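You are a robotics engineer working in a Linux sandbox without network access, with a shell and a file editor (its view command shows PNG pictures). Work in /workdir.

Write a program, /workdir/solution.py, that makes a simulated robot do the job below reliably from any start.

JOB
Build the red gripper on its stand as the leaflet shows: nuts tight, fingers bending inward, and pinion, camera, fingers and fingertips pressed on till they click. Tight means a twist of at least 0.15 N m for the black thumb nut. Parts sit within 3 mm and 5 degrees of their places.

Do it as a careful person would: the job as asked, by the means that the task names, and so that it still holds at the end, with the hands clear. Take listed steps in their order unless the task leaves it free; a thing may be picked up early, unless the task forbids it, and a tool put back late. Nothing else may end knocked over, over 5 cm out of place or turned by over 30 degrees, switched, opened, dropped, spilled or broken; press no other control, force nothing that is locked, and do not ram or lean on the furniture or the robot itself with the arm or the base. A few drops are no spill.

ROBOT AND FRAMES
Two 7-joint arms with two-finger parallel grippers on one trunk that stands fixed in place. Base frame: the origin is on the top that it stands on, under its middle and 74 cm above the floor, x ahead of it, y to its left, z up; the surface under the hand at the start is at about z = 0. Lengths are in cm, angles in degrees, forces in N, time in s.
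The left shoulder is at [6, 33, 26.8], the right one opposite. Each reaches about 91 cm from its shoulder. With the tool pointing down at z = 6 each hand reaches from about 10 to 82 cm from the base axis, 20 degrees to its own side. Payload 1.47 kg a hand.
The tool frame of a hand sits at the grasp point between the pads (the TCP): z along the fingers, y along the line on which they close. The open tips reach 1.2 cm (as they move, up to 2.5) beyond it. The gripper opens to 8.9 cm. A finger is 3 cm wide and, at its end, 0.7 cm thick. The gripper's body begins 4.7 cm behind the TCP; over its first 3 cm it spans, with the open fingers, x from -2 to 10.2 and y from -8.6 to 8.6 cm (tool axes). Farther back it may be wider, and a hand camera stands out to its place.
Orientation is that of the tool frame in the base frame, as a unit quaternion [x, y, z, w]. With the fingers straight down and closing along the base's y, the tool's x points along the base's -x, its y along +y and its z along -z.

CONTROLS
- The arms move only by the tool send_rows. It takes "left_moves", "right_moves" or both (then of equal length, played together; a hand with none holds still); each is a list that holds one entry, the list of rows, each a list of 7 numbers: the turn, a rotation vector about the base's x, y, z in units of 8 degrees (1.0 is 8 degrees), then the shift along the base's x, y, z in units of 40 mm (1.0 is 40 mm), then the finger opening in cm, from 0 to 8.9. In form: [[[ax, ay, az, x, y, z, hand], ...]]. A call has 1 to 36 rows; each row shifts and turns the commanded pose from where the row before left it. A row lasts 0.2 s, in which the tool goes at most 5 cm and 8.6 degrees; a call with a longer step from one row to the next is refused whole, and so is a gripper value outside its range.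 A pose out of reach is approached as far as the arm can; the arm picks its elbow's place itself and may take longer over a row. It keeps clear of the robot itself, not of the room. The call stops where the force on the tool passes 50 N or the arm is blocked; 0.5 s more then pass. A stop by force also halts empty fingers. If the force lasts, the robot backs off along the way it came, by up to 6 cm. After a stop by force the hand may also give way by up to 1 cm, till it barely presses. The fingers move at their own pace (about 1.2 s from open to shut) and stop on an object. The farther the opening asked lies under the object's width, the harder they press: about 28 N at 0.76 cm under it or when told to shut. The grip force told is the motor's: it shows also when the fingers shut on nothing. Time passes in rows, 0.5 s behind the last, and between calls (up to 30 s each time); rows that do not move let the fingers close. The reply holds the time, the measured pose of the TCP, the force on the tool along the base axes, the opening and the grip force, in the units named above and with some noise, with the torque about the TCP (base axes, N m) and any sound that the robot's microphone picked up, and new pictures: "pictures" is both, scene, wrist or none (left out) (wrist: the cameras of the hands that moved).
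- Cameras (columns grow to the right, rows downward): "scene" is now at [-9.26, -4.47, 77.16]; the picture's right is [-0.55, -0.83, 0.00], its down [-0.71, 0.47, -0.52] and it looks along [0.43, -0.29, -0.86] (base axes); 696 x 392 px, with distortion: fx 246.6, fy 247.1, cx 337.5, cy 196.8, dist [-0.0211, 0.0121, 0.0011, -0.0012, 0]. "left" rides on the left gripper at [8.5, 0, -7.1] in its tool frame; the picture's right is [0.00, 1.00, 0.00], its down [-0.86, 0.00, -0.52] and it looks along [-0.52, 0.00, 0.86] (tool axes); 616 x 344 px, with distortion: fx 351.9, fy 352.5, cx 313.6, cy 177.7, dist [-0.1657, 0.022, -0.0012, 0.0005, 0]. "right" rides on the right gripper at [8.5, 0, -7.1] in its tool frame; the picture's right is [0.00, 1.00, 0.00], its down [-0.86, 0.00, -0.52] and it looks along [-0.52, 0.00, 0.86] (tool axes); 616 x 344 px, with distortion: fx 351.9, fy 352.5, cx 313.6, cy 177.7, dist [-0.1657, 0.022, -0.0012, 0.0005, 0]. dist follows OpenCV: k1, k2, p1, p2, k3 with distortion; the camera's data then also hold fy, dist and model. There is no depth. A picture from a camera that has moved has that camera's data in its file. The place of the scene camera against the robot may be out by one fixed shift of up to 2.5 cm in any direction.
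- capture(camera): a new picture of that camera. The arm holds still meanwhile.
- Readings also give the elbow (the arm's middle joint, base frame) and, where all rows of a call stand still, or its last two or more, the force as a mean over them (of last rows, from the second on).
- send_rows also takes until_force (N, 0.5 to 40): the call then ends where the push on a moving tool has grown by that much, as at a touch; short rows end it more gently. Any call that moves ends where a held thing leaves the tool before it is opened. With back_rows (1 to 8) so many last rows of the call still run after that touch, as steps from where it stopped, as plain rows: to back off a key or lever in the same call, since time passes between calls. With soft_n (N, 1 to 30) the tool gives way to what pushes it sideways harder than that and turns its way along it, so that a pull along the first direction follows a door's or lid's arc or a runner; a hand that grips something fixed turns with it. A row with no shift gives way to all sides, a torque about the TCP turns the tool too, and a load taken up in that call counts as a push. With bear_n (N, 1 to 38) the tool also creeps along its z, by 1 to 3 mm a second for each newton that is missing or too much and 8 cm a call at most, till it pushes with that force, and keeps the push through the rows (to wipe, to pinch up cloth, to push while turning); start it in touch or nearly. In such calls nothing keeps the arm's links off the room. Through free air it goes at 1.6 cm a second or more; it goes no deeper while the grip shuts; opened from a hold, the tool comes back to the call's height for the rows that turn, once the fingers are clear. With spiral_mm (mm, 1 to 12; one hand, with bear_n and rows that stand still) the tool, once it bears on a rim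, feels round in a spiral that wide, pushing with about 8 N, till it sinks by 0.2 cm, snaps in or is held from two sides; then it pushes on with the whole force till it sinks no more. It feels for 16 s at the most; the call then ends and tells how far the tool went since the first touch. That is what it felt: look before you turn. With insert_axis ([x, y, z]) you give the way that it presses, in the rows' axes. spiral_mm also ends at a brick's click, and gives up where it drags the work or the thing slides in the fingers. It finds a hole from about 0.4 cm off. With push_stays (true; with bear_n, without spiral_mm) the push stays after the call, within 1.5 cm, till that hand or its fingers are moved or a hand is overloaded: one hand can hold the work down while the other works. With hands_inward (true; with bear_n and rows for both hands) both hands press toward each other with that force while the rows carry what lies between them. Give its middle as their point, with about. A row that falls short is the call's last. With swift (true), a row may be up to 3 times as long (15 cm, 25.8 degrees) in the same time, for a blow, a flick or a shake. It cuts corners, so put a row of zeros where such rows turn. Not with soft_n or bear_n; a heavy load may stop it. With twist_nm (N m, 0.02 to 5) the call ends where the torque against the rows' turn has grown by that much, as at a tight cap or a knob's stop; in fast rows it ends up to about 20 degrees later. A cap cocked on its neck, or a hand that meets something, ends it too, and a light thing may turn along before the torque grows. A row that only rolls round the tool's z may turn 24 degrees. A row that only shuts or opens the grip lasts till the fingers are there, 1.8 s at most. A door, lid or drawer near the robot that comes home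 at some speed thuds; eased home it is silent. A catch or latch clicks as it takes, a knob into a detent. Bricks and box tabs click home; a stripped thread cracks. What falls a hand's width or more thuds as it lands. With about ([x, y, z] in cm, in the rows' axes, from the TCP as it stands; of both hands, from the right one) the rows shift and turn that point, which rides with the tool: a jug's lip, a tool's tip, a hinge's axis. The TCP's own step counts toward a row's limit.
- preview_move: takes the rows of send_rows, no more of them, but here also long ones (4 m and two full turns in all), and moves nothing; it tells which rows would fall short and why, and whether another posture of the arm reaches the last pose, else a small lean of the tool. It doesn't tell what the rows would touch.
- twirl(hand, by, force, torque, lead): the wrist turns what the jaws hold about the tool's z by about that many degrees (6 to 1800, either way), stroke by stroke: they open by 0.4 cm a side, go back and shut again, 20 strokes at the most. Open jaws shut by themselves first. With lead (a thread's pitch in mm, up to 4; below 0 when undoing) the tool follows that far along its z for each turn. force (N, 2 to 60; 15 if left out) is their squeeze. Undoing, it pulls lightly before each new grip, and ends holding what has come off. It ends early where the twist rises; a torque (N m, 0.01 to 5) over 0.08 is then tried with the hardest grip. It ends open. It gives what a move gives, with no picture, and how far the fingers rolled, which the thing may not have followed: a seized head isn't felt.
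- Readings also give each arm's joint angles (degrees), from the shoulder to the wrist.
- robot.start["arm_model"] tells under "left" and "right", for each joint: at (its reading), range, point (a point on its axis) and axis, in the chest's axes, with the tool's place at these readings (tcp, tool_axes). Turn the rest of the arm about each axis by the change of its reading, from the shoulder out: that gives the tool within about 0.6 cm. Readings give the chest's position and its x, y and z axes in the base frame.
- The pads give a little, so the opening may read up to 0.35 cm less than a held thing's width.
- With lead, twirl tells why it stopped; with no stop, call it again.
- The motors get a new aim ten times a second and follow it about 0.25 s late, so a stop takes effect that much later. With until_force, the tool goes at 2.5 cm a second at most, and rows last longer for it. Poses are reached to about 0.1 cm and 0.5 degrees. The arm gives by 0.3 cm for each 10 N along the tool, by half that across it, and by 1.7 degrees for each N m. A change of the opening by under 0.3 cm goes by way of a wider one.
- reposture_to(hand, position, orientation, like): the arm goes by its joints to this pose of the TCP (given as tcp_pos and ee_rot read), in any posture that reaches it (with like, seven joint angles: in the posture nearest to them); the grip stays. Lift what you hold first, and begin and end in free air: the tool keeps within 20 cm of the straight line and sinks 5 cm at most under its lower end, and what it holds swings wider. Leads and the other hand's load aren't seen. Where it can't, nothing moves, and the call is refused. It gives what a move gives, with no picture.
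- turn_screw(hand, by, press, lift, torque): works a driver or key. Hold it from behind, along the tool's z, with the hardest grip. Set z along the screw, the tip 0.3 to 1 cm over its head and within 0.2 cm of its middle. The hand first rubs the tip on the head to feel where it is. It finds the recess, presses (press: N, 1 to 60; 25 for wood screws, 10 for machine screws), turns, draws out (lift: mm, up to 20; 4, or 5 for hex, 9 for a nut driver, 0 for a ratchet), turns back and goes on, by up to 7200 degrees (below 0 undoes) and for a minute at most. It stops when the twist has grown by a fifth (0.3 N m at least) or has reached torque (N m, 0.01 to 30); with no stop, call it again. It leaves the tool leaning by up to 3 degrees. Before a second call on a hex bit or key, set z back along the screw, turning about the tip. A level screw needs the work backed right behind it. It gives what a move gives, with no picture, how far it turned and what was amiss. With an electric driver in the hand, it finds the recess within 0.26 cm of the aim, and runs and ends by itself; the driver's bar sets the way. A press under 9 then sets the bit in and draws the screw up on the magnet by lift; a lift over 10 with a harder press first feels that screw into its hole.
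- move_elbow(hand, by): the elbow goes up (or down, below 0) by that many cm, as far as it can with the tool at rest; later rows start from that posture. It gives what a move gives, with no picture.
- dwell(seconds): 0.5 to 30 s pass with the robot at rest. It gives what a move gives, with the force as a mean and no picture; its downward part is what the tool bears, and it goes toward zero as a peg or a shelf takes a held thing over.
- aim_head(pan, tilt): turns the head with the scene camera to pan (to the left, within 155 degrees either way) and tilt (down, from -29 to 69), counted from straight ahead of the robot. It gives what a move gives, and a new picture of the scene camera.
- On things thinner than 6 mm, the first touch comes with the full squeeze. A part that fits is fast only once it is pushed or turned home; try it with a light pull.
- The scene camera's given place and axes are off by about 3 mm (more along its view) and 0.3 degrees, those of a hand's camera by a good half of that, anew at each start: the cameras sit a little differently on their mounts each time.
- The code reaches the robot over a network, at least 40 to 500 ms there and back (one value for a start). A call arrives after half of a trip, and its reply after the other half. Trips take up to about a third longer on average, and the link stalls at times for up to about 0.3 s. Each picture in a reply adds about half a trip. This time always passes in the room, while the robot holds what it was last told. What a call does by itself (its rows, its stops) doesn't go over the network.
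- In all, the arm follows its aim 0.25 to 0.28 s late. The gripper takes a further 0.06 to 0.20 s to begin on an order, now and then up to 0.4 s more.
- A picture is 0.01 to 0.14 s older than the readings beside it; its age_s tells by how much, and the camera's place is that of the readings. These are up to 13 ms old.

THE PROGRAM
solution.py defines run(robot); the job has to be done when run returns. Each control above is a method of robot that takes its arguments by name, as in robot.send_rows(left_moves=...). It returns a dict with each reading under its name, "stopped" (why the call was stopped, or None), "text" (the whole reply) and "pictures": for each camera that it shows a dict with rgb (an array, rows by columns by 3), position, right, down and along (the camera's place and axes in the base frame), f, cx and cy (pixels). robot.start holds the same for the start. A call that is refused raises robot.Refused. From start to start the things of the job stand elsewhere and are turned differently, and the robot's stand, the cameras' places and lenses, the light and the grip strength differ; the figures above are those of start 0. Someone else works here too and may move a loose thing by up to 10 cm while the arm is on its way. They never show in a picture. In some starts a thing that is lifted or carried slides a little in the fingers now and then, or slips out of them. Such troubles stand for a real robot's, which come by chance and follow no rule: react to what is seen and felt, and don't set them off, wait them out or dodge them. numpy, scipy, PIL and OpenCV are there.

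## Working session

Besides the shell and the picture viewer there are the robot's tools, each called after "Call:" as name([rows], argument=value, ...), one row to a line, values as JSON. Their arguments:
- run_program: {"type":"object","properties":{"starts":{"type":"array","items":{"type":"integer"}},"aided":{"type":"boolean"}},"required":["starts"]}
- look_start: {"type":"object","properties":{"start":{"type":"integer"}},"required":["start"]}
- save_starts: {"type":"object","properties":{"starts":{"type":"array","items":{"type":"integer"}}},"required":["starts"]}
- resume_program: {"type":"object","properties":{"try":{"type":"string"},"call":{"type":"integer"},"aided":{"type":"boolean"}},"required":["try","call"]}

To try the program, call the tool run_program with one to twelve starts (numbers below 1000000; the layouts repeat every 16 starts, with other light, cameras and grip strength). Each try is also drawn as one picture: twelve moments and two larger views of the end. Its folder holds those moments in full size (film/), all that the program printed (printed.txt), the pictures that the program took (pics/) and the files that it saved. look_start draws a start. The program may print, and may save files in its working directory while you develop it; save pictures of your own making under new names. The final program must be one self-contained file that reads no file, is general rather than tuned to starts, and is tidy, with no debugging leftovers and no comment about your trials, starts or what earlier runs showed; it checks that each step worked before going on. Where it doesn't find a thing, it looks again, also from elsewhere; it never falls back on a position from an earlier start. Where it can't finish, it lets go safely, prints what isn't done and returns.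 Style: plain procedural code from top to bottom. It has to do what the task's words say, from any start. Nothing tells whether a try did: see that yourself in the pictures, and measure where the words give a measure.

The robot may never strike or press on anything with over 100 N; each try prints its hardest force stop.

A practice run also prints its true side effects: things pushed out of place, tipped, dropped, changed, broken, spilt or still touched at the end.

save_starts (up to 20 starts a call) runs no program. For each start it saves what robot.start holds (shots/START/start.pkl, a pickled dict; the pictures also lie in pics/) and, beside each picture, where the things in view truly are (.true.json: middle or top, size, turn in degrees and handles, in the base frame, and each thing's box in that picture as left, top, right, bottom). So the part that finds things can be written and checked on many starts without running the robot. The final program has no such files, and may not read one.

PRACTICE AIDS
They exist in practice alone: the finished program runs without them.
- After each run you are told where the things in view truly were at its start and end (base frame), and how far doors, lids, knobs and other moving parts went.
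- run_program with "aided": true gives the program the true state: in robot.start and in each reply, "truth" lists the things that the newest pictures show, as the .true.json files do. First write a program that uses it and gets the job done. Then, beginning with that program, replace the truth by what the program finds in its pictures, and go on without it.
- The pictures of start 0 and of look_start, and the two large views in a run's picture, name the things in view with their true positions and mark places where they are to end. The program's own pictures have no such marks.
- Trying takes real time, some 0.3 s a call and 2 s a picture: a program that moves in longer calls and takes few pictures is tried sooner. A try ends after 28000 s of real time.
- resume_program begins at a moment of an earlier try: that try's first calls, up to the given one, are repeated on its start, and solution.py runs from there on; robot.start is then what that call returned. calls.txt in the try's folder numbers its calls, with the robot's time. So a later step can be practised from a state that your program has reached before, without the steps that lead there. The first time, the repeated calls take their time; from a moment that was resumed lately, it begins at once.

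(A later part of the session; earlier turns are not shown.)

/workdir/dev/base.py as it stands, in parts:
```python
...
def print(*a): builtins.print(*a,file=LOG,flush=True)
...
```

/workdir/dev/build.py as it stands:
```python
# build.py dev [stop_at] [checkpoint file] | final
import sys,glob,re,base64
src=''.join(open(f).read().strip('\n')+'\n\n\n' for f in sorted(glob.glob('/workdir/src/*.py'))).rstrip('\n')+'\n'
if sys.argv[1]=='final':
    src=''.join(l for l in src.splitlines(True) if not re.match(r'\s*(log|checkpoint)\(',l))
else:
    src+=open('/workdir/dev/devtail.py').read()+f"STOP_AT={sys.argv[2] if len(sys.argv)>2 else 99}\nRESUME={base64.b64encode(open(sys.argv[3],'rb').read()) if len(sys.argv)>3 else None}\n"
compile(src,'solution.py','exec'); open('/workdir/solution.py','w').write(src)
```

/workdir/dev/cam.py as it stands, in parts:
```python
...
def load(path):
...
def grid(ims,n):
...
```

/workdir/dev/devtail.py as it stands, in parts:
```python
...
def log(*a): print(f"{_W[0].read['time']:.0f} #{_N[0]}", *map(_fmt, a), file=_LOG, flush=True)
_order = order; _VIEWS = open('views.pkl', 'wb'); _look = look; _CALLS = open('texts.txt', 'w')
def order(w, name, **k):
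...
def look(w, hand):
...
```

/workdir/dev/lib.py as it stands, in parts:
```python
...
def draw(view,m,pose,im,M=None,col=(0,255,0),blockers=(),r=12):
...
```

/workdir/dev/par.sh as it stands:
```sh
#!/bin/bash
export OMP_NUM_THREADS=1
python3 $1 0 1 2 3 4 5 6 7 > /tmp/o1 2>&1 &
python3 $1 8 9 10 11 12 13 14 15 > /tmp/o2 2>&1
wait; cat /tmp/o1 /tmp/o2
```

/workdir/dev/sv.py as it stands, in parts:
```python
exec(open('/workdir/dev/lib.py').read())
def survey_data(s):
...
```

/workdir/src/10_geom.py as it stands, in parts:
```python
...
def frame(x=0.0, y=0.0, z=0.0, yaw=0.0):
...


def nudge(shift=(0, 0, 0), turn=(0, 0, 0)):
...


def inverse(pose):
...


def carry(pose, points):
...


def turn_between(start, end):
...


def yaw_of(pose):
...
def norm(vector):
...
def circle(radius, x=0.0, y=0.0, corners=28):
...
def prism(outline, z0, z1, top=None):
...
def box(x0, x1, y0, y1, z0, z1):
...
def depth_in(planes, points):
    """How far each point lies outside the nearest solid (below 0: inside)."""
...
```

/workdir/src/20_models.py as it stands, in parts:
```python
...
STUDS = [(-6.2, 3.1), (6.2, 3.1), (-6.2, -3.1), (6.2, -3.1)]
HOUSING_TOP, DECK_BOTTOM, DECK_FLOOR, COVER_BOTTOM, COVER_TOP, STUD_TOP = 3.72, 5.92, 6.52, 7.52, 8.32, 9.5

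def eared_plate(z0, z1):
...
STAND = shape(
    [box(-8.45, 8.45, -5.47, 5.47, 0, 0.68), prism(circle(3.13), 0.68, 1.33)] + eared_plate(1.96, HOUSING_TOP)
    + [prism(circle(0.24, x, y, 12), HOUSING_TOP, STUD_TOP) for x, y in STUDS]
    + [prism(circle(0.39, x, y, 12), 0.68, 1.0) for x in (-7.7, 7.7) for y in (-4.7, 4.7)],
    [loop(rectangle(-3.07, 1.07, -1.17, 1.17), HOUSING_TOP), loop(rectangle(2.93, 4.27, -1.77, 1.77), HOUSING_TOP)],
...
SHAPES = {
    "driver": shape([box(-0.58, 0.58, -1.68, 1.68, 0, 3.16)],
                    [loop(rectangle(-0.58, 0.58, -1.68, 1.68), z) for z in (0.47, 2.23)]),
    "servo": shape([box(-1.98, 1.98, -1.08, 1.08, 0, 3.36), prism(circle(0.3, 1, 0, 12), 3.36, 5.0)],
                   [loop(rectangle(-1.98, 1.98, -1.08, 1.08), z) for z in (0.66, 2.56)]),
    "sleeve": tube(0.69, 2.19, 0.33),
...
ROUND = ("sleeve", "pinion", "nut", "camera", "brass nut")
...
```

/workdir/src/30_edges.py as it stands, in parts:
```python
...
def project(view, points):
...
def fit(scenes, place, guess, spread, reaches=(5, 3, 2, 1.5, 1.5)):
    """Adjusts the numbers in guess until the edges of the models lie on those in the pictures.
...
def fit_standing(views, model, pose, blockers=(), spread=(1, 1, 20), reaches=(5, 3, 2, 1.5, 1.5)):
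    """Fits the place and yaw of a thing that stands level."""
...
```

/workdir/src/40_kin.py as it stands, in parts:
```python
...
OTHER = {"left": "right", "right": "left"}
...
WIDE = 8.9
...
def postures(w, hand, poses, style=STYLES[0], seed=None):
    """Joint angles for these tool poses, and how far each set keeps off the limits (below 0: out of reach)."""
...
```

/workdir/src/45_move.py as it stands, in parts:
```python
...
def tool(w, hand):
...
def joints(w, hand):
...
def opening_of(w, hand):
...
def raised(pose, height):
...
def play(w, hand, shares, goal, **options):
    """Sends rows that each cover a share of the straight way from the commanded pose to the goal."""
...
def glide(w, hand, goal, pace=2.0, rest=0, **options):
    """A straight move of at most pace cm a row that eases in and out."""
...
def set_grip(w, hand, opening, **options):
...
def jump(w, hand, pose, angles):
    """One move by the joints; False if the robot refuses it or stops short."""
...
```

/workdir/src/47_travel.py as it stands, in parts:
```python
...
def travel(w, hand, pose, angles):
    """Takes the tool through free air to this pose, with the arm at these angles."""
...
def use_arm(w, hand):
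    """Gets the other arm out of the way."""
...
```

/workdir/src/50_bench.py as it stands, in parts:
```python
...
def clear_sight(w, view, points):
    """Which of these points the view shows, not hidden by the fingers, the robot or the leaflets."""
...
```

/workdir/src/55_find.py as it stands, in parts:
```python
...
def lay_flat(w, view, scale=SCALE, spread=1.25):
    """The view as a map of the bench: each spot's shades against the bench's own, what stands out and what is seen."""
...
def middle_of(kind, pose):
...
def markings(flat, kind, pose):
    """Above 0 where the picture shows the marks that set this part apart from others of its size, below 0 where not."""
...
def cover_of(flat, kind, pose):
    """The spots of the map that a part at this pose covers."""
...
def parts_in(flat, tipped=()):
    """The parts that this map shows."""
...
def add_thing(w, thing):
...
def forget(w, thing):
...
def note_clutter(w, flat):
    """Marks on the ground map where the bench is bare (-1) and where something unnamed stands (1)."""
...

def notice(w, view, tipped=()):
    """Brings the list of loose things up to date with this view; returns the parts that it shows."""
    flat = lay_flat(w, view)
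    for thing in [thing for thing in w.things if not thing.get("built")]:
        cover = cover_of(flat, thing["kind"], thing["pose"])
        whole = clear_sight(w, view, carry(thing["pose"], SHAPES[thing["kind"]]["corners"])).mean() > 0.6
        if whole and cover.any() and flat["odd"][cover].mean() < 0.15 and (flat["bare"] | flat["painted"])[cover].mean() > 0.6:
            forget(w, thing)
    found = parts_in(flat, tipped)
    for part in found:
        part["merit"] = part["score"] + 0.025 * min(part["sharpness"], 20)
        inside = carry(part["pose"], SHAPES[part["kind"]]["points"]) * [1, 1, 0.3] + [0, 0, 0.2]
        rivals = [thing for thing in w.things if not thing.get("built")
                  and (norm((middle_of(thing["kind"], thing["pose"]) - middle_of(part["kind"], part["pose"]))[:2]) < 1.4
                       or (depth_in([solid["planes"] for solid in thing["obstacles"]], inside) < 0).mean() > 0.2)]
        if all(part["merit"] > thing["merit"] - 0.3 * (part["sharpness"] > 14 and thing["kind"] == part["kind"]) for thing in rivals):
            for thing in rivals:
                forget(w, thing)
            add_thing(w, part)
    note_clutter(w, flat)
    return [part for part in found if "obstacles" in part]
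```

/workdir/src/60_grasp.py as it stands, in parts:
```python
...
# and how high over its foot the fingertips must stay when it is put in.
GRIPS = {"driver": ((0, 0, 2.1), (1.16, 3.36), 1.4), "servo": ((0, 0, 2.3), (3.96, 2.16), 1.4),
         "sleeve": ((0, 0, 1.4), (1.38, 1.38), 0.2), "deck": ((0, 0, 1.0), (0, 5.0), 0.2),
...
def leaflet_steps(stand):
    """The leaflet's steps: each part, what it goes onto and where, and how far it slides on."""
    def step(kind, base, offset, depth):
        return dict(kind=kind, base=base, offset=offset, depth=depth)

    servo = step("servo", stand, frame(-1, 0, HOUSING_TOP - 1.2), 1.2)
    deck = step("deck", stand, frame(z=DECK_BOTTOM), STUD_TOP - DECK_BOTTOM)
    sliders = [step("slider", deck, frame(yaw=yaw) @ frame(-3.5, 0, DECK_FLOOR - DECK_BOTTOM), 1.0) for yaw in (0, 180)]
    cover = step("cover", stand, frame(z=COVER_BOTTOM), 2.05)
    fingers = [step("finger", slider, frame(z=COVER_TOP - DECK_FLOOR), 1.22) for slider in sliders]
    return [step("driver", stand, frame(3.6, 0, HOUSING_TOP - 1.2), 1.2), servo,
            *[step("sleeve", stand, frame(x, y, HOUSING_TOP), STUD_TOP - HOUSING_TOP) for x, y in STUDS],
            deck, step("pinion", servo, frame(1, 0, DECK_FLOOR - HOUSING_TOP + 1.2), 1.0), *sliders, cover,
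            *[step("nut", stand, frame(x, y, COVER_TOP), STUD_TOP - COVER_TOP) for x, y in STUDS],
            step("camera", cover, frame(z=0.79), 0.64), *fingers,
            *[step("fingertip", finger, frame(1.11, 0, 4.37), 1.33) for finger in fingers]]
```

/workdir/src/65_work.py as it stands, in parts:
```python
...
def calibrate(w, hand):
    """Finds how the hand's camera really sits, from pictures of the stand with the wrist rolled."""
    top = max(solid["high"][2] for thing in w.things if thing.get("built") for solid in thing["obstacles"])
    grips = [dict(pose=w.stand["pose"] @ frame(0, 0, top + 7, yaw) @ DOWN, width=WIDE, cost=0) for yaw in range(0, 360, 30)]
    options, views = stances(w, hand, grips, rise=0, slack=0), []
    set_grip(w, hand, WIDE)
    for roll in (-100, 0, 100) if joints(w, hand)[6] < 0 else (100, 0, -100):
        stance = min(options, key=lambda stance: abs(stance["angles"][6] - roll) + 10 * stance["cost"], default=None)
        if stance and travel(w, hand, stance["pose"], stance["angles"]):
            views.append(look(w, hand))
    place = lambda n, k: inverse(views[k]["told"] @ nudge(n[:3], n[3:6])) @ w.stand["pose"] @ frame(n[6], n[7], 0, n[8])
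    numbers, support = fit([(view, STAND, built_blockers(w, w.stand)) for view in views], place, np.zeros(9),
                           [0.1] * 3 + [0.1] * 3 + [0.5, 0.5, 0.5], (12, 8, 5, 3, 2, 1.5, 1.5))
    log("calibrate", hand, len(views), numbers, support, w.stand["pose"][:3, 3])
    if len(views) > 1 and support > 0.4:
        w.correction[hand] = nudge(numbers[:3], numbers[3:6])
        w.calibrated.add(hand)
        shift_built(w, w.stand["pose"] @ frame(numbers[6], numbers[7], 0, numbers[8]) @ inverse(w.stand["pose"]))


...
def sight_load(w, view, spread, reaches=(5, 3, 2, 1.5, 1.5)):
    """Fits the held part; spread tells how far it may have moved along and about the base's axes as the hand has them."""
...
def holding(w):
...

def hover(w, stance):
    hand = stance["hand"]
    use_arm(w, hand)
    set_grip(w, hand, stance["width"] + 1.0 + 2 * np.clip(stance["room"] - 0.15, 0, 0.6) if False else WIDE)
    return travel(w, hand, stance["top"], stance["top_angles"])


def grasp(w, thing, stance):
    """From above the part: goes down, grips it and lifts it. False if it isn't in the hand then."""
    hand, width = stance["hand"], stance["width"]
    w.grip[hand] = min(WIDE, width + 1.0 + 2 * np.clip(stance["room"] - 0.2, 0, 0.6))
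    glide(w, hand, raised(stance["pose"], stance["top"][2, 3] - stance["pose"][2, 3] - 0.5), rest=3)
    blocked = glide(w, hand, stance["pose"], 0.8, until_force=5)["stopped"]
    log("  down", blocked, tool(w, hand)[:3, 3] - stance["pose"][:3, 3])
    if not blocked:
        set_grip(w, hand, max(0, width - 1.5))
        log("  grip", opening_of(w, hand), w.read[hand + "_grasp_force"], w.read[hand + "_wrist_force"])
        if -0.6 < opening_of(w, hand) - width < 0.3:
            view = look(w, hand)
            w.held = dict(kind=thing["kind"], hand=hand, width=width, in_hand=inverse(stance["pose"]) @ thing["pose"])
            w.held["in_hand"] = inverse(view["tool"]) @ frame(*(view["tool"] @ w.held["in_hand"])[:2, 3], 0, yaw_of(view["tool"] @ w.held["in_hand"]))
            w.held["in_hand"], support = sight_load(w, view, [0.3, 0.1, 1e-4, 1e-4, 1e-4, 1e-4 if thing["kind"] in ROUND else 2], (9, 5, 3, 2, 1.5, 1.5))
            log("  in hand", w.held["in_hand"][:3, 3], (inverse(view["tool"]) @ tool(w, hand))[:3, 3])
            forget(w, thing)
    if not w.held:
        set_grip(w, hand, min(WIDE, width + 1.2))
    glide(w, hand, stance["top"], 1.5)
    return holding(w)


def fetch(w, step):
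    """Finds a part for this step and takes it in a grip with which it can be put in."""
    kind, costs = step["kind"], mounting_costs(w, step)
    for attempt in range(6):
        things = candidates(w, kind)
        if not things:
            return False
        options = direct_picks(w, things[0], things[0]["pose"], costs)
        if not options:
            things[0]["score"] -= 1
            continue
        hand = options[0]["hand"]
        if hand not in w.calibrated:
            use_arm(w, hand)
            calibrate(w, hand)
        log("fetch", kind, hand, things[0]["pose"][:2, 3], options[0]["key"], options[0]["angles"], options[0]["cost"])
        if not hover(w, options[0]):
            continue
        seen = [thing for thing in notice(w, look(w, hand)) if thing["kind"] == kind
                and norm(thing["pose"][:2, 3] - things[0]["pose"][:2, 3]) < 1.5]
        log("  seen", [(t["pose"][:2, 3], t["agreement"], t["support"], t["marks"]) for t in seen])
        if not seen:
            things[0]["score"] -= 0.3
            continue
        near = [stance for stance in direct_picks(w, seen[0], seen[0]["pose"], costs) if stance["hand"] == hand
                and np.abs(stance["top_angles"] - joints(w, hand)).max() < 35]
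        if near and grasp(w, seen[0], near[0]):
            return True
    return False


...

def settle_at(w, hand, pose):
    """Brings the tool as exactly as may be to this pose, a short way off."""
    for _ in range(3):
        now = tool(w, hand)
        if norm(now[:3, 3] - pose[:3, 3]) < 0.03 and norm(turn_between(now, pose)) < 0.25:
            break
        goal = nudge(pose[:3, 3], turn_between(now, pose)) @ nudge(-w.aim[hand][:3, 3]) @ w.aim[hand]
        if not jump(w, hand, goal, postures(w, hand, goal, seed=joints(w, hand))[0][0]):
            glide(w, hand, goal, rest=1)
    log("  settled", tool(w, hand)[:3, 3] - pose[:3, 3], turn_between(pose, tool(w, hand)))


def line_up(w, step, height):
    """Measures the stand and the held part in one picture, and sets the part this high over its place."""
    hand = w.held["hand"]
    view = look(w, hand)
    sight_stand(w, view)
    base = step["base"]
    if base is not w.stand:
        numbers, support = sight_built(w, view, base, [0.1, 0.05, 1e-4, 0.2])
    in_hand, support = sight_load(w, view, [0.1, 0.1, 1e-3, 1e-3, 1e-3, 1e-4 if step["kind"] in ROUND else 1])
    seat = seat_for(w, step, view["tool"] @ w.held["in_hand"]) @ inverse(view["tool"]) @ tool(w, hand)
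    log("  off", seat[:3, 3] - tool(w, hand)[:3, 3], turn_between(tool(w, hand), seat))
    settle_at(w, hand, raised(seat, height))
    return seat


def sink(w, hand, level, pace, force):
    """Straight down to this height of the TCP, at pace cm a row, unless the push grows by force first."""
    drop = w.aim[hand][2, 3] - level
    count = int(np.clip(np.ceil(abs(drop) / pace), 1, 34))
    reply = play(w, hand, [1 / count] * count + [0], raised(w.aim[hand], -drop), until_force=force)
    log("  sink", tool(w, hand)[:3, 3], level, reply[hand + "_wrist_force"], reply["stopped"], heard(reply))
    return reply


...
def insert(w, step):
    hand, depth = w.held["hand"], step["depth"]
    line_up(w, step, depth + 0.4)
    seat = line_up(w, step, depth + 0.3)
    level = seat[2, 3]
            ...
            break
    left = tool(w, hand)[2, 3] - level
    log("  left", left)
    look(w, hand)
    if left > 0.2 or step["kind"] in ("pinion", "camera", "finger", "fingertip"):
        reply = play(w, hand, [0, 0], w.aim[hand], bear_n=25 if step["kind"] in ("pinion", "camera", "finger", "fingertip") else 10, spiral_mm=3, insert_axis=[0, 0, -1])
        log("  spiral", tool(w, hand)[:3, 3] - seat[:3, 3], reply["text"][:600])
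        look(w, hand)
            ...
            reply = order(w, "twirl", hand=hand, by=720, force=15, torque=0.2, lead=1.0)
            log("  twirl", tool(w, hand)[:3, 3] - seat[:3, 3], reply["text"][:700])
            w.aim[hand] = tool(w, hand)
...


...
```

```bash
cd /workdir && cat > dev/rv.py <<'E'
exec(open('/workdir/dev/lib.py').read())
import zlib,time
np.set_printoptions(precision=3,suppress=True,linewidth=200)
def views(run):
    out={}; f=open(f'/workdir/runs/{run}/views.pkl','rb')
    while True:
        try: d=pickle.load(f)
        except Exception: return out
        out[d['n']]=d
def vw(d):
    v=dict(d['view']); v['rgb']=cv2.imdecode(v['rgb'],1); v['tone']=cv2.GaussianBlur(np.sqrt(v['rgb'].astype(np.float32)+10),(0,0),0.6); return v
def state(run,step):
    w,steps,n,_=pickle.loads(zlib.decompress(open(glob.glob(f'/workdir/runs/{run}/cp{step}_*.pkl')[0],'rb').read())); return w,steps
def zoom(v,P,half,size=300,gamma=.75):
    uv=project(v,np.array(P,float)); k=size/2/(half*v['focal'][0]/norm(v['pose'][:3,3]-P)); M=np.array([[-k,0,size/2+k*uv[0]],[0,-k,size/2+k*uv[1]]])
    return np.uint8(255*(cv2.warpAffine(v['rgb'][:,:,::-1],M,(size,size),flags=cv2.INTER_CUBIC)/255.)**gamma),M
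def show(run,ns,cols=2,over=True):
    V=views(run); ims=[]
    for n in ns:
        d=V[n]; v=vw(d); im=v['rgb'][:,:,::-1].copy()
        if over:
            for k,p,b in d['things']:
                if not b: draw(v,SHAPES[k],p,im,r=6)
        im=im[::-1,::-1].copy(); cv2.putText(im,f'{run} #{n}',(3,14),0,.5,(0,0,255),1); ims.append(im)
    return ims
if __name__=='__main__' and sys.argv[0].endswith('rv.py'):
    ims=[]
    for a in sys.argv[1:]:
        r,ns=a.split(':'); ims+=show(r,map(int,ns.split(',')))
    cv2.imwrite('/workdir/v/a.png',grid(ims,2))
E
python3 dev/rv.py 011_start1:51,58 011_start2:188,76,80,87; sed -n 30,48p runs/011_start2/calls.txt | cut -c1-150; sed -n 44,46p runs/011_start2/texts.txt | cut -c1-900
```

```text
30 56.1 s capture
31 59.0 s reposture_to
32 59.2 s capture
33 61.4 s reposture_to
34 64.2 s reposture_to
35 64.4 s capture
36 84.1 s reposture_to
37 86.3 s reposture_to
38 88.9 s reposture_to
39 89.8 s send_rows
40 93.0 s reposture_to
41 95.3 s reposture_to
42 95.5 s capture
43 98.3 s reposture_to
44 98.5 s capture
45 101.8 s reposture_to
46 102.0 s capture
47 103.1 s send_rows
48 107.4 s reposture_to
61 reposture_to {'hand': 'left'} time: 127.5 | left_tcp_pos: [29.25, 8.39, 8.04] | left_ee_rot: [1.0, -0.002, -0.002, 0.002] | left_wrist_force: [0.1, 0.1, -0.7] | left_torque: [0.02, 0.0, 0.0] | left_gripper_width: 1.19 | left_grasp_force: 27.4 | left_joint angles: [43.8, -9.2, 2.9, 154.7, 1.3, 34.5, 45.4] | left_elbow: [6.32, 32.58, 56.97] | right_tcp_pos: [-4.55, -62.16, 38.02] | right_ee_rot: [-0.575, 0.818, 0.0, -0.001] | right_wrist_force: [0.0, 0.2, -0.1] | right_torque: [0.01, -0.01, 0.01] | right_gripper_width: 8.88 | right_grasp_force: 0.0 | right_joint angles: [-106.0, -31.4, -2.7, 120.7, -1.4, 90.6, 1.5] | right_elbow: [8.6, -22.46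, 54.65] | chest position: [-0.01, 0.01, 26.8] | chest axes: [[1.0, 0.0, 0.0], [0.0, 1.0, 0.0], [0.0, 0.0, 1.0]] | head pan, tilt: [0.1, 62.1]
63 reposture_to {'hand': 'left'} time: 128.6 | left_tcp_pos: [29.23, 8.37, 7.91] | left_ee_rot: [1.0, -0.002, -0.002, 0.002] | left_wrist_force: [-1.0, -0.3, 0.2] | left_torque: [0.01, -0.03, 0.04] | left_gripper_width: 1.19 | left_grasp_force: 27.9 | left_joint angles: [43.7, -9.0, 2.9, 154.7, 1.3, 34.3, 45.4] | left_elbow: [6.08, 32.48, 56.47] | right_tcp_pos: [-4.55, -62.16, 38.02] | right_ee_rot: [-0.575, 0.818, 0.0, -0.001] | right_wrist_force: [-0.7, 0.0, 0.5] | right_torque: [0.03, -0.02, 0.02] | right_gripper_width: 8.88 | right_grasp_force: 0.1 | right_joint angles: [-106.0, -31.4, -2.7, 120.7, -1.4, 90.6, 1.5] | right_elbow: [8.6, -22.46, 54.65] | chest position: [-0.01, 0.01, 26.8] | chest axes: [[1.0, 0.0, 0.0], [0.0, 1.0, 0.0], [0.0, 0.0, 1.0]] | head pan, tilt: [0.1, 62.1]
64 reposture_to {'hand': 'left'} time: 129.5 | left_tcp_pos: [29.22, 8.38, 7.9] | left_ee_rot: [1.0, 0.003, -0.002, -0.003] | left_wrist_force: [-0.3, 0.0, -0.8] | left_torque: [-0.02, 0.02, 0.01] | left_gripper_width: 1.19 | left_grasp_force: 27.8 | left_joint angles: [43.6, -8.8, 3.2, 154.4, 0.7, 34.8, 46.5] | left_elbow: [6.41, 32.2, 56.58] | right_tcp_pos: [-4.55, -62.16, 38.02] | right_ee_rot: [-0.575, 0.818, 0.0, -0.001] | right_wrist_force: [0.6, 0.5, 0.9] | right_torque: [-0.01, 0.01, -0.02] | right_gripper_width: 8.88 | right_grasp_force: 0.0 | right_joint angles: [-106.0, -31.4, -2.7, 120.7, -1.4, 90.6, 1.5] | right_elbow: [8.6, -22.46, 54.65] | chest position: [-0.01, 0.01, 26.8] | chest axes: [[1.0, 0.0, 0.0], [0.0, 1.0, 0.0], [0.0, 0.0, 1.0]] | head pan, tilt: [0.1, 62.1]
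```

View /workdir/v/a.png

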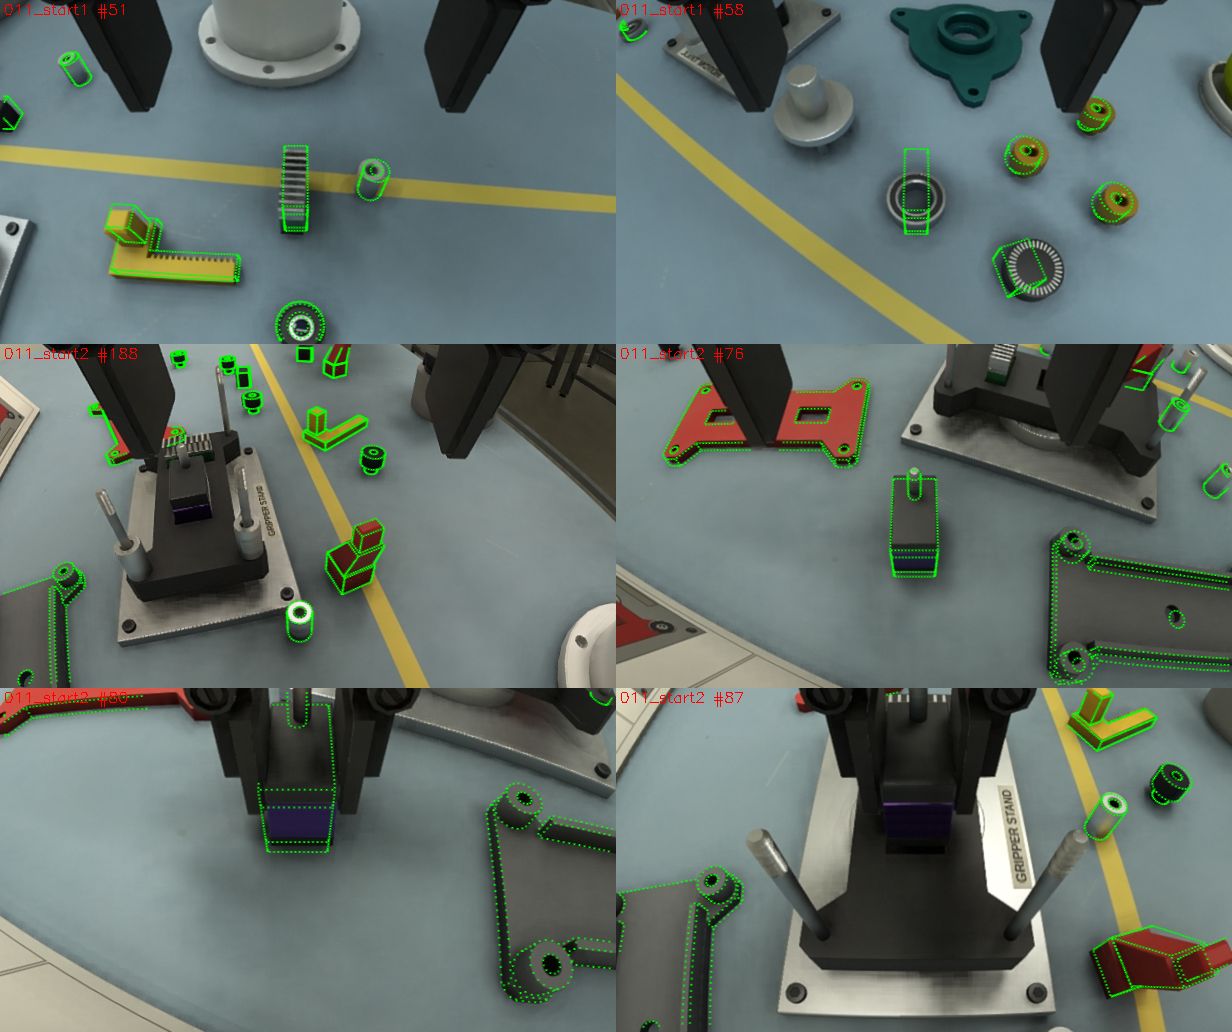

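```bash
cd /workdir && cat > dev/t20.py <<'E'
exec(open('/workdir/dev/sv.py').read())
for s in map(int,sys.argv[1:]):
    w=pickle.load(open(f'/tmp/det{s}.pkl','rb')); vs=pickle.load(open(f'/tmp/prep{s}.pkl','rb'))[1]
    T=[w.things[0]]+[t for t in w.things[1:] if t['support']>.72 and t['kind'] in('cover','deck','slider','finger','fingertip','nut','sleeve')]
    for h in OTHER:
        V=[v for v in vs if v['hand']==h]; sc=[(i,j) for i,v in enumerate(V) for j,t in enumerate(T) if clear_sight(w,v,t['pose'][None,:3,3])[0] and norm(v['pose'][:2,3]-t['pose'][:2,3])<32]
        if sum(j==0 for i,j in sc)<2: continue
        N=7+3*len(T)
        def place(n,k):
            i,j=sc[k]; return inverse(V[i]['told']@nudge(n[:3],n[3:6]))@T[j]['pose']@frame(n[7+3*j],n[8+3*j],n[6]*(j==0),n[9+3*j])
        n,sup=fit([(V[i],SHAPES[T[j]['kind']],[]) for i,j in sc],place,np.zeros(N),[.3]*7+[.5,.5,2]*len(T),(5,3,2,1.5))
        print(s,h,len(sc),n[:7].round(2),round(sup,2))
E
dev/par.sh dev/t20.py | tee /tmp/z; python3 -c "
import re,numpy as np
a=np.array([list(map(float,re.search(r'\[(.*)\]',l).group(1).split())) for l in open('/tmp/z')]); print(np.median(a,0),a.mean(0).round(3),a.std(0).round(3))"
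```

```text
0 right 42 [-0.07 -0.05 -0.18  0.05 -0.02  0.11  0.02] 0.71
1 left 23 [-0.06  0.2   0.11  0.15 -0.18 -0.15 -0.03] 0.75
2 left 26 [ 0.1  -0.25  0.31 -0.02 -0.04 -0.05 -0.02] 0.77
4 left 26 [ 0.13 -0.03  0.23 -0.01 -0.21  0.12 -0.09] 0.8
6 right 25 [ 0.46  0.01 -0.13 -0.13 -0.03  0.    0.05] 0.8
8 left 26 [ 0.25  0.13  0.17  0.02 -0.01 -0.1   0.06] 0.75
9 right 40 [ 0.11 -0.18  0.37 -0.22 -0.07 -0.1  -0.03] 0.81
10 left 50 [ 0.08  0.07  0.1  -0.01  0.33 -0.    0.09] 0.68
11 left 24 [ 0.08  0.14  0.24  0.09 -0.13  0.03 -0.04] 0.82
12 left 27 [-0.    0.11  0.33  0.05  0.09 -0.05  0.03] 0.81
14 left 26 [ 0.08  0.19  0.32 -0.05 -0.08  0.04  0.04] 0.76
[ 0.08  0.07  0.23 -0.01 -0.04  0.    0.02] [ 0.105  0.031  0.17  -0.007 -0.032 -0.014  0.007] [0.141 0.141 0.175 0.097 0.139 0.082 0.051]
```

```bash
cd /workdir && python3 - <<'E'
s=open('src/20_models.py').read()
s=s.replace('= 3.72, 5.92, 6.52, 7.52, 8.32, 9.5','= 3.77, 5.97, 6.57, 7.57, 8.37, 9.55')
s=s.replace('box(-8.45, 8.45, -5.47, 5.47, 0, 0.68), prism(circle(3.13), 0.68, 1.33)] + eared_plate(1.96,','box(-8.45, 8.45, -5.47, 5.47, 0, 0.72), prism(circle(3.13), 0.72, 1.37)] + eared_plate(2.0,').replace('0.68, 1.0) for x','0.72, 1.04) for x')
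open('src/20_models.py','w').write(s)
s=open('src/60_grasp.py').read()
s=s.replace('HOUSING_TOP - 1.2), 1.2)','HOUSING_TOP - 1.4), 1.4)').replace('HOUSING_TOP + 1.2), 1.0)','HOUSING_TOP + 1.4), 0.8)').replace('(1.16, 3.36), 1.4)','(1.16, 3.36), 1.55)').replace('(3.96, 2.16), 1.4)','(3.96, 2.16), 1.55)')
open('src/60_grasp.py','w').write(s)

s=open('src/55_find.py').read()
a=s.index('def notice')
s=s[:a]+'''def follow(w, flat, thing):
    """The known part as this view shows it, fitted from its known pose."""
    view, kind = flat["view"], thing["kind"]
    sharpness = view["focal"][0] / norm(thing["pose"][:3, 3] - view["pose"][:3, 3])
    blockers = flat["blockers"] + [(SHAPES[other["kind"]]["planes"], other["pose"]) for other in w.things if other is not thing
                                   and not other.get("built") and norm(other["pose"][:3, 3] - thing["pose"][:3, 3]) < 10]
    pose, support = max((fit_standing([view], SHAPES[kind], thing["pose"], blockers, (1, 1, 10), (reach * sharpness, 4, 3, 2, 1.5))
                         for reach in (0.25, 0.5)), key=lambda pair: pair[1])
    marks = markings(flat, kind, pose)
    return dict(kind=kind, pose=pose, support=support, marks=marks, agreement=0.7, score=0.35 + support + marks,
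                scores={kind: 0.35 + support + marks}, sharpness=sharpness)


def notice(w, view, tipped=()):
    """Brings the list of loose things up to date with this view; returns the parts that it shows."""
    flat, found = lay_flat(w, view), []
    for thing in [thing for thing in w.things if not thing.get("built")]:
        cover, corners = cover_of(flat, thing["kind"], thing["pose"]), carry(thing["pose"], SHAPES[thing["kind"]]["corners"])
        if not cover.any() or clear_sight(w, view, corners).mean() < 0.6:
            continue
        if flat["odd"][cover].mean() < 0.15 and (flat["bare"] | flat["painted"])[cover].mean() > 0.6:
            forget(w, thing)
        elif norm(thing["pose"][:3, 3] - view["pose"][:3, 3]) < 25:
            found.append(follow(w, flat, thing))
    found = [part for part in found if part["score"] > 0.8] + parts_in(flat, tipped)
    for part in found:
        part["merit"] = part["score"] + 0.025 * min(part["sharpness"], 20)
        inside = carry(part["pose"], SHAPES[part["kind"]]["points"]) * [1, 1, 0.3] + [0, 0, 0.2]
        rivals = [thing for thing in w.things if not thing.get("built")
                  and (norm((middle_of(thing["kind"], thing["pose"]) - middle_of(part["kind"], part["pose"]))[:2]) < 1.4
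                       or (depth_in([solid["planes"] for solid in thing["obstacles"]], inside) < 0).mean() > 0.2)]
        stale = lambda thing: part["sharpness"] > 14 and thing["kind"] == part["kind"] and all(thing is not new for new in found)
        if all(stale(thing) or part["merit"] > thing["merit"] for thing in rivals):
            for thing in rivals:
                forget(w, thing)
            add_thing(w, part)
    note_clutter(w, flat)
    return [part for part in found if any(part is thing for thing in w.things)]
'''
open('src/55_find.py','w').write(s)

s=open('src/65_work.py').read()
a=s.index('def hover'); b=s.index('def fetch')
s=s[:a]+'''def open_for(w, stance):
    opening = min(WIDE, stance["width"] + 1.0 + 2 * np.clip(stance["room"] - 0.2, 0, 0.6))
    if not -0.4 < w.grip[stance["hand"]] - opening < 0.1:
        set_grip(w, stance["hand"], opening)


def hover(w, stance):
    use_arm(w, stance["hand"])
    open_for(w, stance)
    return travel(w, stance["hand"], stance["top"], stance["top_angles"])


def grasp(w, thing, stance, view):
    """From above the part: goes down, grips it and lifts it. False if it isn't in the hand then."""
    hand, width = stance["hand"], stance["width"]
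    bias = nudge(tool(w, hand)[:3, 3] - view["tool"][:3, 3])
    open_for(w, stance)
    if norm(w.aim[hand][:3, 3] - stance["top"][:3, 3]) > 0.7 or norm(turn_between(w.aim[hand], stance["top"])) > 4:
        glide(w, hand, bias @ stance["top"])
    blocked = play(w, hand, [0.07] * 13 + [0.05, 0.03, 0.01], bias @ stance["pose"], until_force=5)["stopped"]
    log("  down", blocked, tool(w, hand)[:3, 3] - stance["pose"][:3, 3], bias[:3, 3])
    if not blocked:
        set_grip(w, hand, max(0, width - 1.5))
        log("  grip", opening_of(w, hand), w.read[hand + "_grasp_force"], w.read[hand + "_wrist_force"])
        if -0.6 < opening_of(w, hand) - width < 0.3:
            view = look(w, hand)
            gripped = view["tool"] @ inverse(stance["pose"]) @ thing["pose"]
            w.held = dict(kind=thing["kind"], hand=hand, width=width,
                          in_hand=inverse(view["tool"]) @ frame(*gripped[:2, 3], 0, yaw_of(gripped)))
            w.held["in_hand"], support = sight_load(w, view, [0.3, 0.1, 1e-4, 1e-4, 1e-4, 1e-4 if thing["kind"] in ROUND else 2], (7, 4, 3, 2, 1.5, 1.5))
            forget(w, thing)
    if not w.held:
        set_grip(w, hand, min(WIDE, width + 1.2))
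    glide(w, hand, stance["top"], 1.7)
    return holding(w)


'''+s[b:]
s=s.replace('''        seen = [thing for thing in notice(w, look(w, hand)) if''','''        view = look(w, hand)
        seen = [thing for thing in notice(w, view) if''').replace('grasp(w, seen[0], near[0])','grasp(w, seen[0], near[0], view)')
a=s.index('def settle_at'); b=s.index('def line_up')
s=s[:a]+'''def settle_at(w, hand, pose, tries):
    """Brings the held part as exactly as may be to where it is with the tool at this pose, a short way off."""
    reach = 0.8 * np.abs(SHAPES[w.held["kind"]]["corners"][:, :2]).max()
    for _ in range(tries):
        now = tool(w, hand)
        miss, turn = now[:3, 3] - pose[:3, 3], np.radians(turn_between(now, pose))
        if norm(miss[:2]) + reach * abs(turn[2]) * (w.held["kind"] not in ROUND) < 0.05 and abs(miss[2]) < 0.25:
            break
        goal = nudge(pose[:3, 3], np.degrees(turn)) @ nudge(-w.aim[hand][:3, 3]) @ w.aim[hand]
        if not jump(w, hand, goal, postures(w, hand, goal, seed=joints(w, hand))[0][0]):
            glide(w, hand, goal, rest=1)
    log("  settled", tool(w, hand)[:3, 3] - pose[:3, 3], turn_between(pose, tool(w, hand)))


'''+s[b:]
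s=s.replace('def line_up(w, step, height):','def line_up(w, step, height, tries):').replace('settle_at(w, hand, raised(seat, height))','settle_at(w, hand, raised(seat, height), tries)')
a=s.index('def sink'); b=s.index('    left = tool(w, hand)[2, 3] - level')
s=s[:a]+'''def sink(w, hand, heights, force):
    """Straight down through these heights of the TCP, one to a row, unless the push grows by force first."""
    drops = -np.diff([w.aim[hand][2, 3], *heights])
    reply = play(w, hand, drops / drops.sum(), raised(w.aim[hand], -drops.sum()), until_force=force)
    log("  sink", tool(w, hand)[:3, 3], heights[-1], reply[hand + "_wrist_force"], bool(reply["stopped"]), heard(reply))
    return reply


def heard(reply):
    return [line for line in reply["text"].split("\\n") if "sound" in line or "click" in line or "hear" in line]


def insert(w, step):
    hand, depth = w.held["hand"], step["depth"]
    line_up(w, step, depth + 0.3, 1)
    seat = line_up(w, step, depth + 0.3, 2)
    level = seat[2, 3]
    log("  seat", seat[:3, 3])
    heights = [w.aim[hand][2, 3] - level]
    while heights[-1] > -0.4:
        heights.append(heights[-1] - (0.4 if 0.7 < heights[-1] < depth - 0.3 else 0.1))
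    sink(w, hand, level + np.array(heights[1:]), 4)
'''+s[b:]
s=s.replace('''    set_grip(w, hand, WIDE)
    view = look(w, hand)
    step.update''','''    view = look(w, hand)
    step.update''')
s=s.replace('''reply["text"][:600])''','''extra(reply))''').replace('''reply["text"][:700])''','''extra(reply))''')
s=s.replace('''    log("  left", left)
    look(w, hand)
''','''    log("  left", left)
''')
open('src/65_work.py','w').write(s)
s=open('dev/devtail.py').read()
s=s.replace("_order = order;","def extra(r): return [l for l in r['text'].split('\\n') if not l.startswith(('time','left_','right_','chest','head pan'))], {a: b for a, b in r.items() if not a.startswith(('time','left_','right_','chest','head pan','text','pictures'))}\n_order = order;")
s=s.replace("    for _ in range(3)","    for _ in range(3)")
open('dev/devtail.py','w').write(s)
s=open('src/65_work.py').read()
s=s.replace('''        if not options:
            things[0]["score"] -= 1
''','''        if not options:
            log("no direct pick", kind, things[0]["pose"][:2, 3])
            things[0]["score"] -= 1
''')
open('src/65_work.py','w').write(s)
E
python3 dev/build.py dev
```

```text
(no output)
```

Call:
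run_program(starts=[1,2,12,13])

```text
start 1: the program ran to its end; ended at 116 s after 57 calls; force stops 0; side effects: gr driver is still touched; picture: runs/012_start1/film.png
truly, at the start (base frame, cm): servo motor middle [19.5, -12.6, 2.5], turned 179.0 degrees; spacer sleeve middle [7.4, 20.4, 1.1], turned 151.0 degrees; spacer sleeve middle [12.1, 18.1, 1.1], turned -71.0 degrees; spacer sleeve middle [30.7, 26.1, 1.1], turned -50.0 degrees; guide deck middle [38.4, 31.5, 0.8], turned -80.0 degrees; slotted cover middle [32.1, -3.8, 0.7], turned 179.0 degrees; toothed slider middle [24.4, 29.9, 1.6], turned 94.0 degrees; toothed slider middle [28.6, -22.1, 1.6], turned 70.0 degrees; black thumb nut middle [12.5, 23.5, 1.0], turned -150.0 degrees; black thumb nut middle [28.0, -16.0, 1.0], turned 85.0 degrees; black thumb nut middle [19.1, 6.0, 1.0], turned -164.0 degrees; black thumb nut middle [23.5, -27.6, 1.0], turned -173.0 degrees; brass pinion middle [39.1, 16.6, 0.5], turned 148.0 degrees; gripper finger middle [11.9, 6.8, 2.9], turned -147.0 degrees; rubber fingertip middle [16.7, 13.5, 1.0], turned -179.0 degrees; gripper finger middle [38.7, -17.1, 2.9], turned -127.0 degrees
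truly, at the end (base frame, cm): servo motor middle [19.5, -12.6, 2.5], turned 179.0 degrees; motor driver middle [21.1, 35.9, 8.5], turned -88.0 degrees; spacer sleeve middle [7.4, 20.4, 1.1], turned 151.0 degrees; spacer sleeve middle [12.1, 18.1, 1.1], turned -71.0 degrees; spacer sleeve middle [30.7, 26.1, 1.1], turned -50.0 degrees; spacer sleeve middle [19.4, 39.7, 1.1], turned 90.0 degrees; guide deck middle [38.4, 31.5, 0.8], turned -80.0 degrees; slotted cover middle [32.1, -3.8, 0.7], turned 179.0 degrees; toothed slider middle [24.4, 29.9, 1.6], turned 94.0 degrees; toothed slider middle [28.6, -22.1, 1.6], turned 70.0 degrees; black thumb nut middle [12.5, 23.5, 1.0], turned -150.0 degrees; black thumb nut middle [28.0, -16.0, 1.0], turned 85.0 degrees; black thumb nut middle [19.1, 6.0, 1.0], turned -164.0 degrees; black thumb nut middle [23.5, -27.6, 1.0], turned -173.0 degrees; brass pinion middle [39.1, 16.6, 0.5], turned 148.0 degrees; gripper finger middle [11.9, 6.8, 2.9], turned -147.0 degrees
Not done: the driver and the steps after it.

start 2: the program ran to its end; ended at 236 s after 125 calls; force stops 0; side effects: none; picture: runs/012_start2/film.png
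truly, at the start (base frame, cm): servo motor middle [41.0, 7.0, 2.5], turned -159.0 degrees; motor driver middle [53.9, 37.5, 1.6], turned -63.0 degrees; spacer sleeve middle [24.4, 21.8, 1.1], turned -92.0 degrees; spacer sleeve middle [19.4, 11.1, 1.1], turned -27.0 degrees; spacer sleeve middle [15.2, 24.3, 1.1], turned 101.0 degrees; spacer sleeve middle [29.6, 25.2, 1.1], turned 125.0 degrees; guide deck middle [40.5, 21.8, 0.8], turned -79.0 degrees; slotted cover middle [36.1, -6.4, 0.7], turned -70.0 degrees; toothed slider middle [20.9, 34.0, 1.6], turned -60.0 degrees; toothed slider middle [15.4, 1.9, 1.6], turned -150.0 degrees; black thumb nut middle [14.4, 8.7, 1.0], turned 172.0 degrees; black thumb nut middle [31.2, -22.2, 1.0], turned 93.0 degrees; black thumb nut middle [24.3, -17.3, 1.0], turned -20.0 degrees; black thumb nut middle [22.9, -4.8, 1.0], turned 102.0 degrees; brass pinion middle [32.3, 44.5, 0.5], turned -173.0 degrees; gripper finger middle [10.0, -12.7, 2.9], turned -160.0 degrees
truly, at the end (base frame, cm): servo motor middle [29.3, 13.1, 4.9], turned -90.0 degrees; motor driver middle [29.4, 8.4, 4.0], turned -90.0 degrees; spacer sleeve middle [24.4, 21.8, 1.1], turned -92.0 degrees; spacer sleeve middle [15.8, 15.2, 1.1], turned -34.0 degrees; spacer sleeve middle [15.3, 24.2, 1.1], turned 103.0 degrees; spacer sleeve middle [32.4, 18.2, 4.9], turned 91.0 degrees; guide deck middle [40.5, 21.8, 0.8], turned -79.0 degrees; slotted cover middle [36.1, -6.4, 0.7], turned -70.0 degrees; toothed slider middle [20.9, 34.0, 1.6], turned -60.0 degrees; toothed slider middle [15.4, 1.9, 1.6], turned -150.0 degrees; black thumb nut middle [14.4, 8.7, 1.0], turned 172.0 degrees; black thumb nut middle [31.2, -22.2, 1.0], turned 93.0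 degrees; black thumb nut middle [24.3, -17.3, 1.0], turned -20.0 degrees; black thumb nut middle [22.9, -4.8, 1.0], turned 102.0 degrees; gripper finger middle [10.0, -12.7, 2.9], turned -160.0 degrees; rubber fingertip middle [23.0, -12.4, 1.0], turned 174.0 degrees
Not done: the sleeve and the steps after it.

start 12: the program ran to its end; ended at 307 s after 151 calls; force stops 0; side effects: none; picture: runs/012_start12/film.png
truly, at the start (base frame, cm): servo motor middle [39.1, 33.9, 2.5], turned 140.0 degrees; motor driver middle [27.8, 27.9, 1.6], turned -172.0 degrees; spacer sleeve middle [38.5, 21.5, 1.1], turned 63.0 degrees; spacer sleeve middle [38.1, 7.0, 1.1], turned 8.0 degrees; guide deck middle [14.1, 15.8, 0.8], turned 90.0 degrees; slotted cover middle [31.8, -7.9, 0.7], turned -130.0 degrees; toothed slider middle [30.7, 37.8, 1.6], turned 136.0 degrees; toothed slider middle [12.6, -18.7, 1.6], turned 101.0 degrees; black thumb nut middle [36.0, 16.6, 1.0], turned -160.0 degrees; black thumb nut middle [19.5, 3.5, 1.0], turned -46.0 degrees; black thumb nut middle [43.1, 4.7, 1.0], turned -24.0 degrees; black thumb nut middle [23.4, -28.2, 1.0], turned -16.0 degrees; gripper finger middle [35.7, -33.5, 2.9], turned 143.0 degrees; rubber fingertip middle [42.4, -10.8, 1.0], turned 123.0 degrees; gripper finger middle [42.0, -20.4, 2.9], turned 126.0 degrees; rubber fingertip middle [22.7, 13.9, 1.0], turned 168.0 degrees
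truly, at the end (base frame, cm): servo motor middle [29.3, 13.1, 4.9], turned -90.0 degrees; motor driver middle [29.3, 8.4, 4.0], turned -90.0 degrees; spacer sleeve middle [26.2, 18.2, 4.9], turned 135.0 degrees; spacer sleeve middle [32.4, 18.1, 4.9], turned 35.0 degrees; spacer sleeve middle [23.7, 34.8, 1.1], turned -91.0 degrees; spacer sleeve middle [32.4, 5.8, 4.9], turned -72.0 degrees; guide deck middle [14.1, 15.8, 0.8], turned 90.0 degrees; slotted cover middle [31.8, -7.9, 0.7], turned -130.0 degrees; toothed slider middle [30.7, 37.8, 1.6], turned 136.0 degrees; toothed slider middle [12.6, -18.7, 1.6], turned 101.0 degrees; black thumb nut middle [36.0, 16.6, 1.0], turned -160.0 degrees; black thumb nut middle [19.5, 3.5, 1.0], turned -46.0 degrees; black thumb nut middle [43.1, 4.7, 1.0], turned -24.0 degrees; black thumb nut middle [23.4, -28.2, 1.0], turned -16.0 degrees; brass pinion middle [21.7, 49.3, 0.5], turned -86.0 degrees; gripper finger middle [35.7, -33.5, 2.9], turned 143.0 degrees
Not done: the sleeve and the steps after it.

start 13: the program ran to its end; ended at 780 s after 288 calls; force stops 0; side effects: gr deck is still touched; picture: runs/012_start13/film.png
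truly, at the start (base frame, cm): servo motor middle [22.5, -13.3, 2.5], turned -83.0 degrees; motor driver middle [38.7, -23.6, 1.6], turned 71.0 degrees; spacer sleeve middle [35.9, 9.3, 1.1], turned 152.0 degrees; spacer sleeve middle [19.5, -6.4, 1.1], turned 171.0 degrees; spacer sleeve middle [28.4, -16.9, 1.1], turned 90.0 degrees; spacer sleeve middle [13.8, -12.9, 1.1], turned -3.0 degrees; guide deck middle [35.0, -8.0, 0.8], turned -89.0 degrees; slotted cover middle [40.2, -48.8, 0.7], turned -85.0 degrees; toothed slider middle [10.6, -5.8, 1.6], turned 63.0 degrees; toothed slider middle [27.1, -57.7, 1.6], turned 166.0 degrees; black thumb nut middle [13.1, -22.9, 1.0], turned -115.0 degrees; black thumb nut middle [41.8, -35.0, 1.0], turned 60.0 degrees; black thumb nut middle [28.4, -48.3, 1.0], turned -103.0 degrees; brass pinion middle [17.7, -23.7, 0.5], turned -69.0 degrees; gripper finger middle [34.9, -61.8, 2.9], turned -26.0 degrees; rubber fingertip middle [51.8, -51.5, 1.0], turned 45.0 degrees
truly, at the end (base frame, cm): servo motor middle [-4.2, 60.3, 33.0], turned 102.0 degrees; motor driver middle [29.4, -31.7, 4.0], turned -90.0 degrees; spacer sleeve middle [32.4, -21.8, 4.9], turned -179.0 degrees; spacer sleeve middle [26.2, -34.3, 4.9], turned -104.0 degrees; spacer sleeve middle [26.2, -21.7, 4.9], turned 89.0 degrees; guide deck middle [-4.3, 61.4, 34.9], turned 111.0 degrees; slotted cover middle [29.3, -27.9, 9.0], turned -90.0 degrees; toothed slider middle [30.2, -28.4, 6.4], turned 86.0 degrees; toothed slider middle [29.3, -26.7, 5.4], turned -96.0 degrees; black thumb nut middle [13.1, -22.9, 1.0], turned -115.0 degrees; black thumb nut middle [32.4, -21.8, 9.2], turned 145.0 degrees; black thumb nut middle [28.4,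 -48.3, 1.0], turned -103.0 degrees; brass pinion middle [-4.4, 61.6, 35.1], turned 117.0 degrees; gripper finger middle [34.9, -61.8, 2.9], turned -26.0 degrees; rubber fingertip middle [51.8, -51.5, 1.0], turned 45.0 degrees; gripper finger middle [30.6, -39.8, 2.9], turned -35.0 degrees
Not done: the nut and the steps after it.
```

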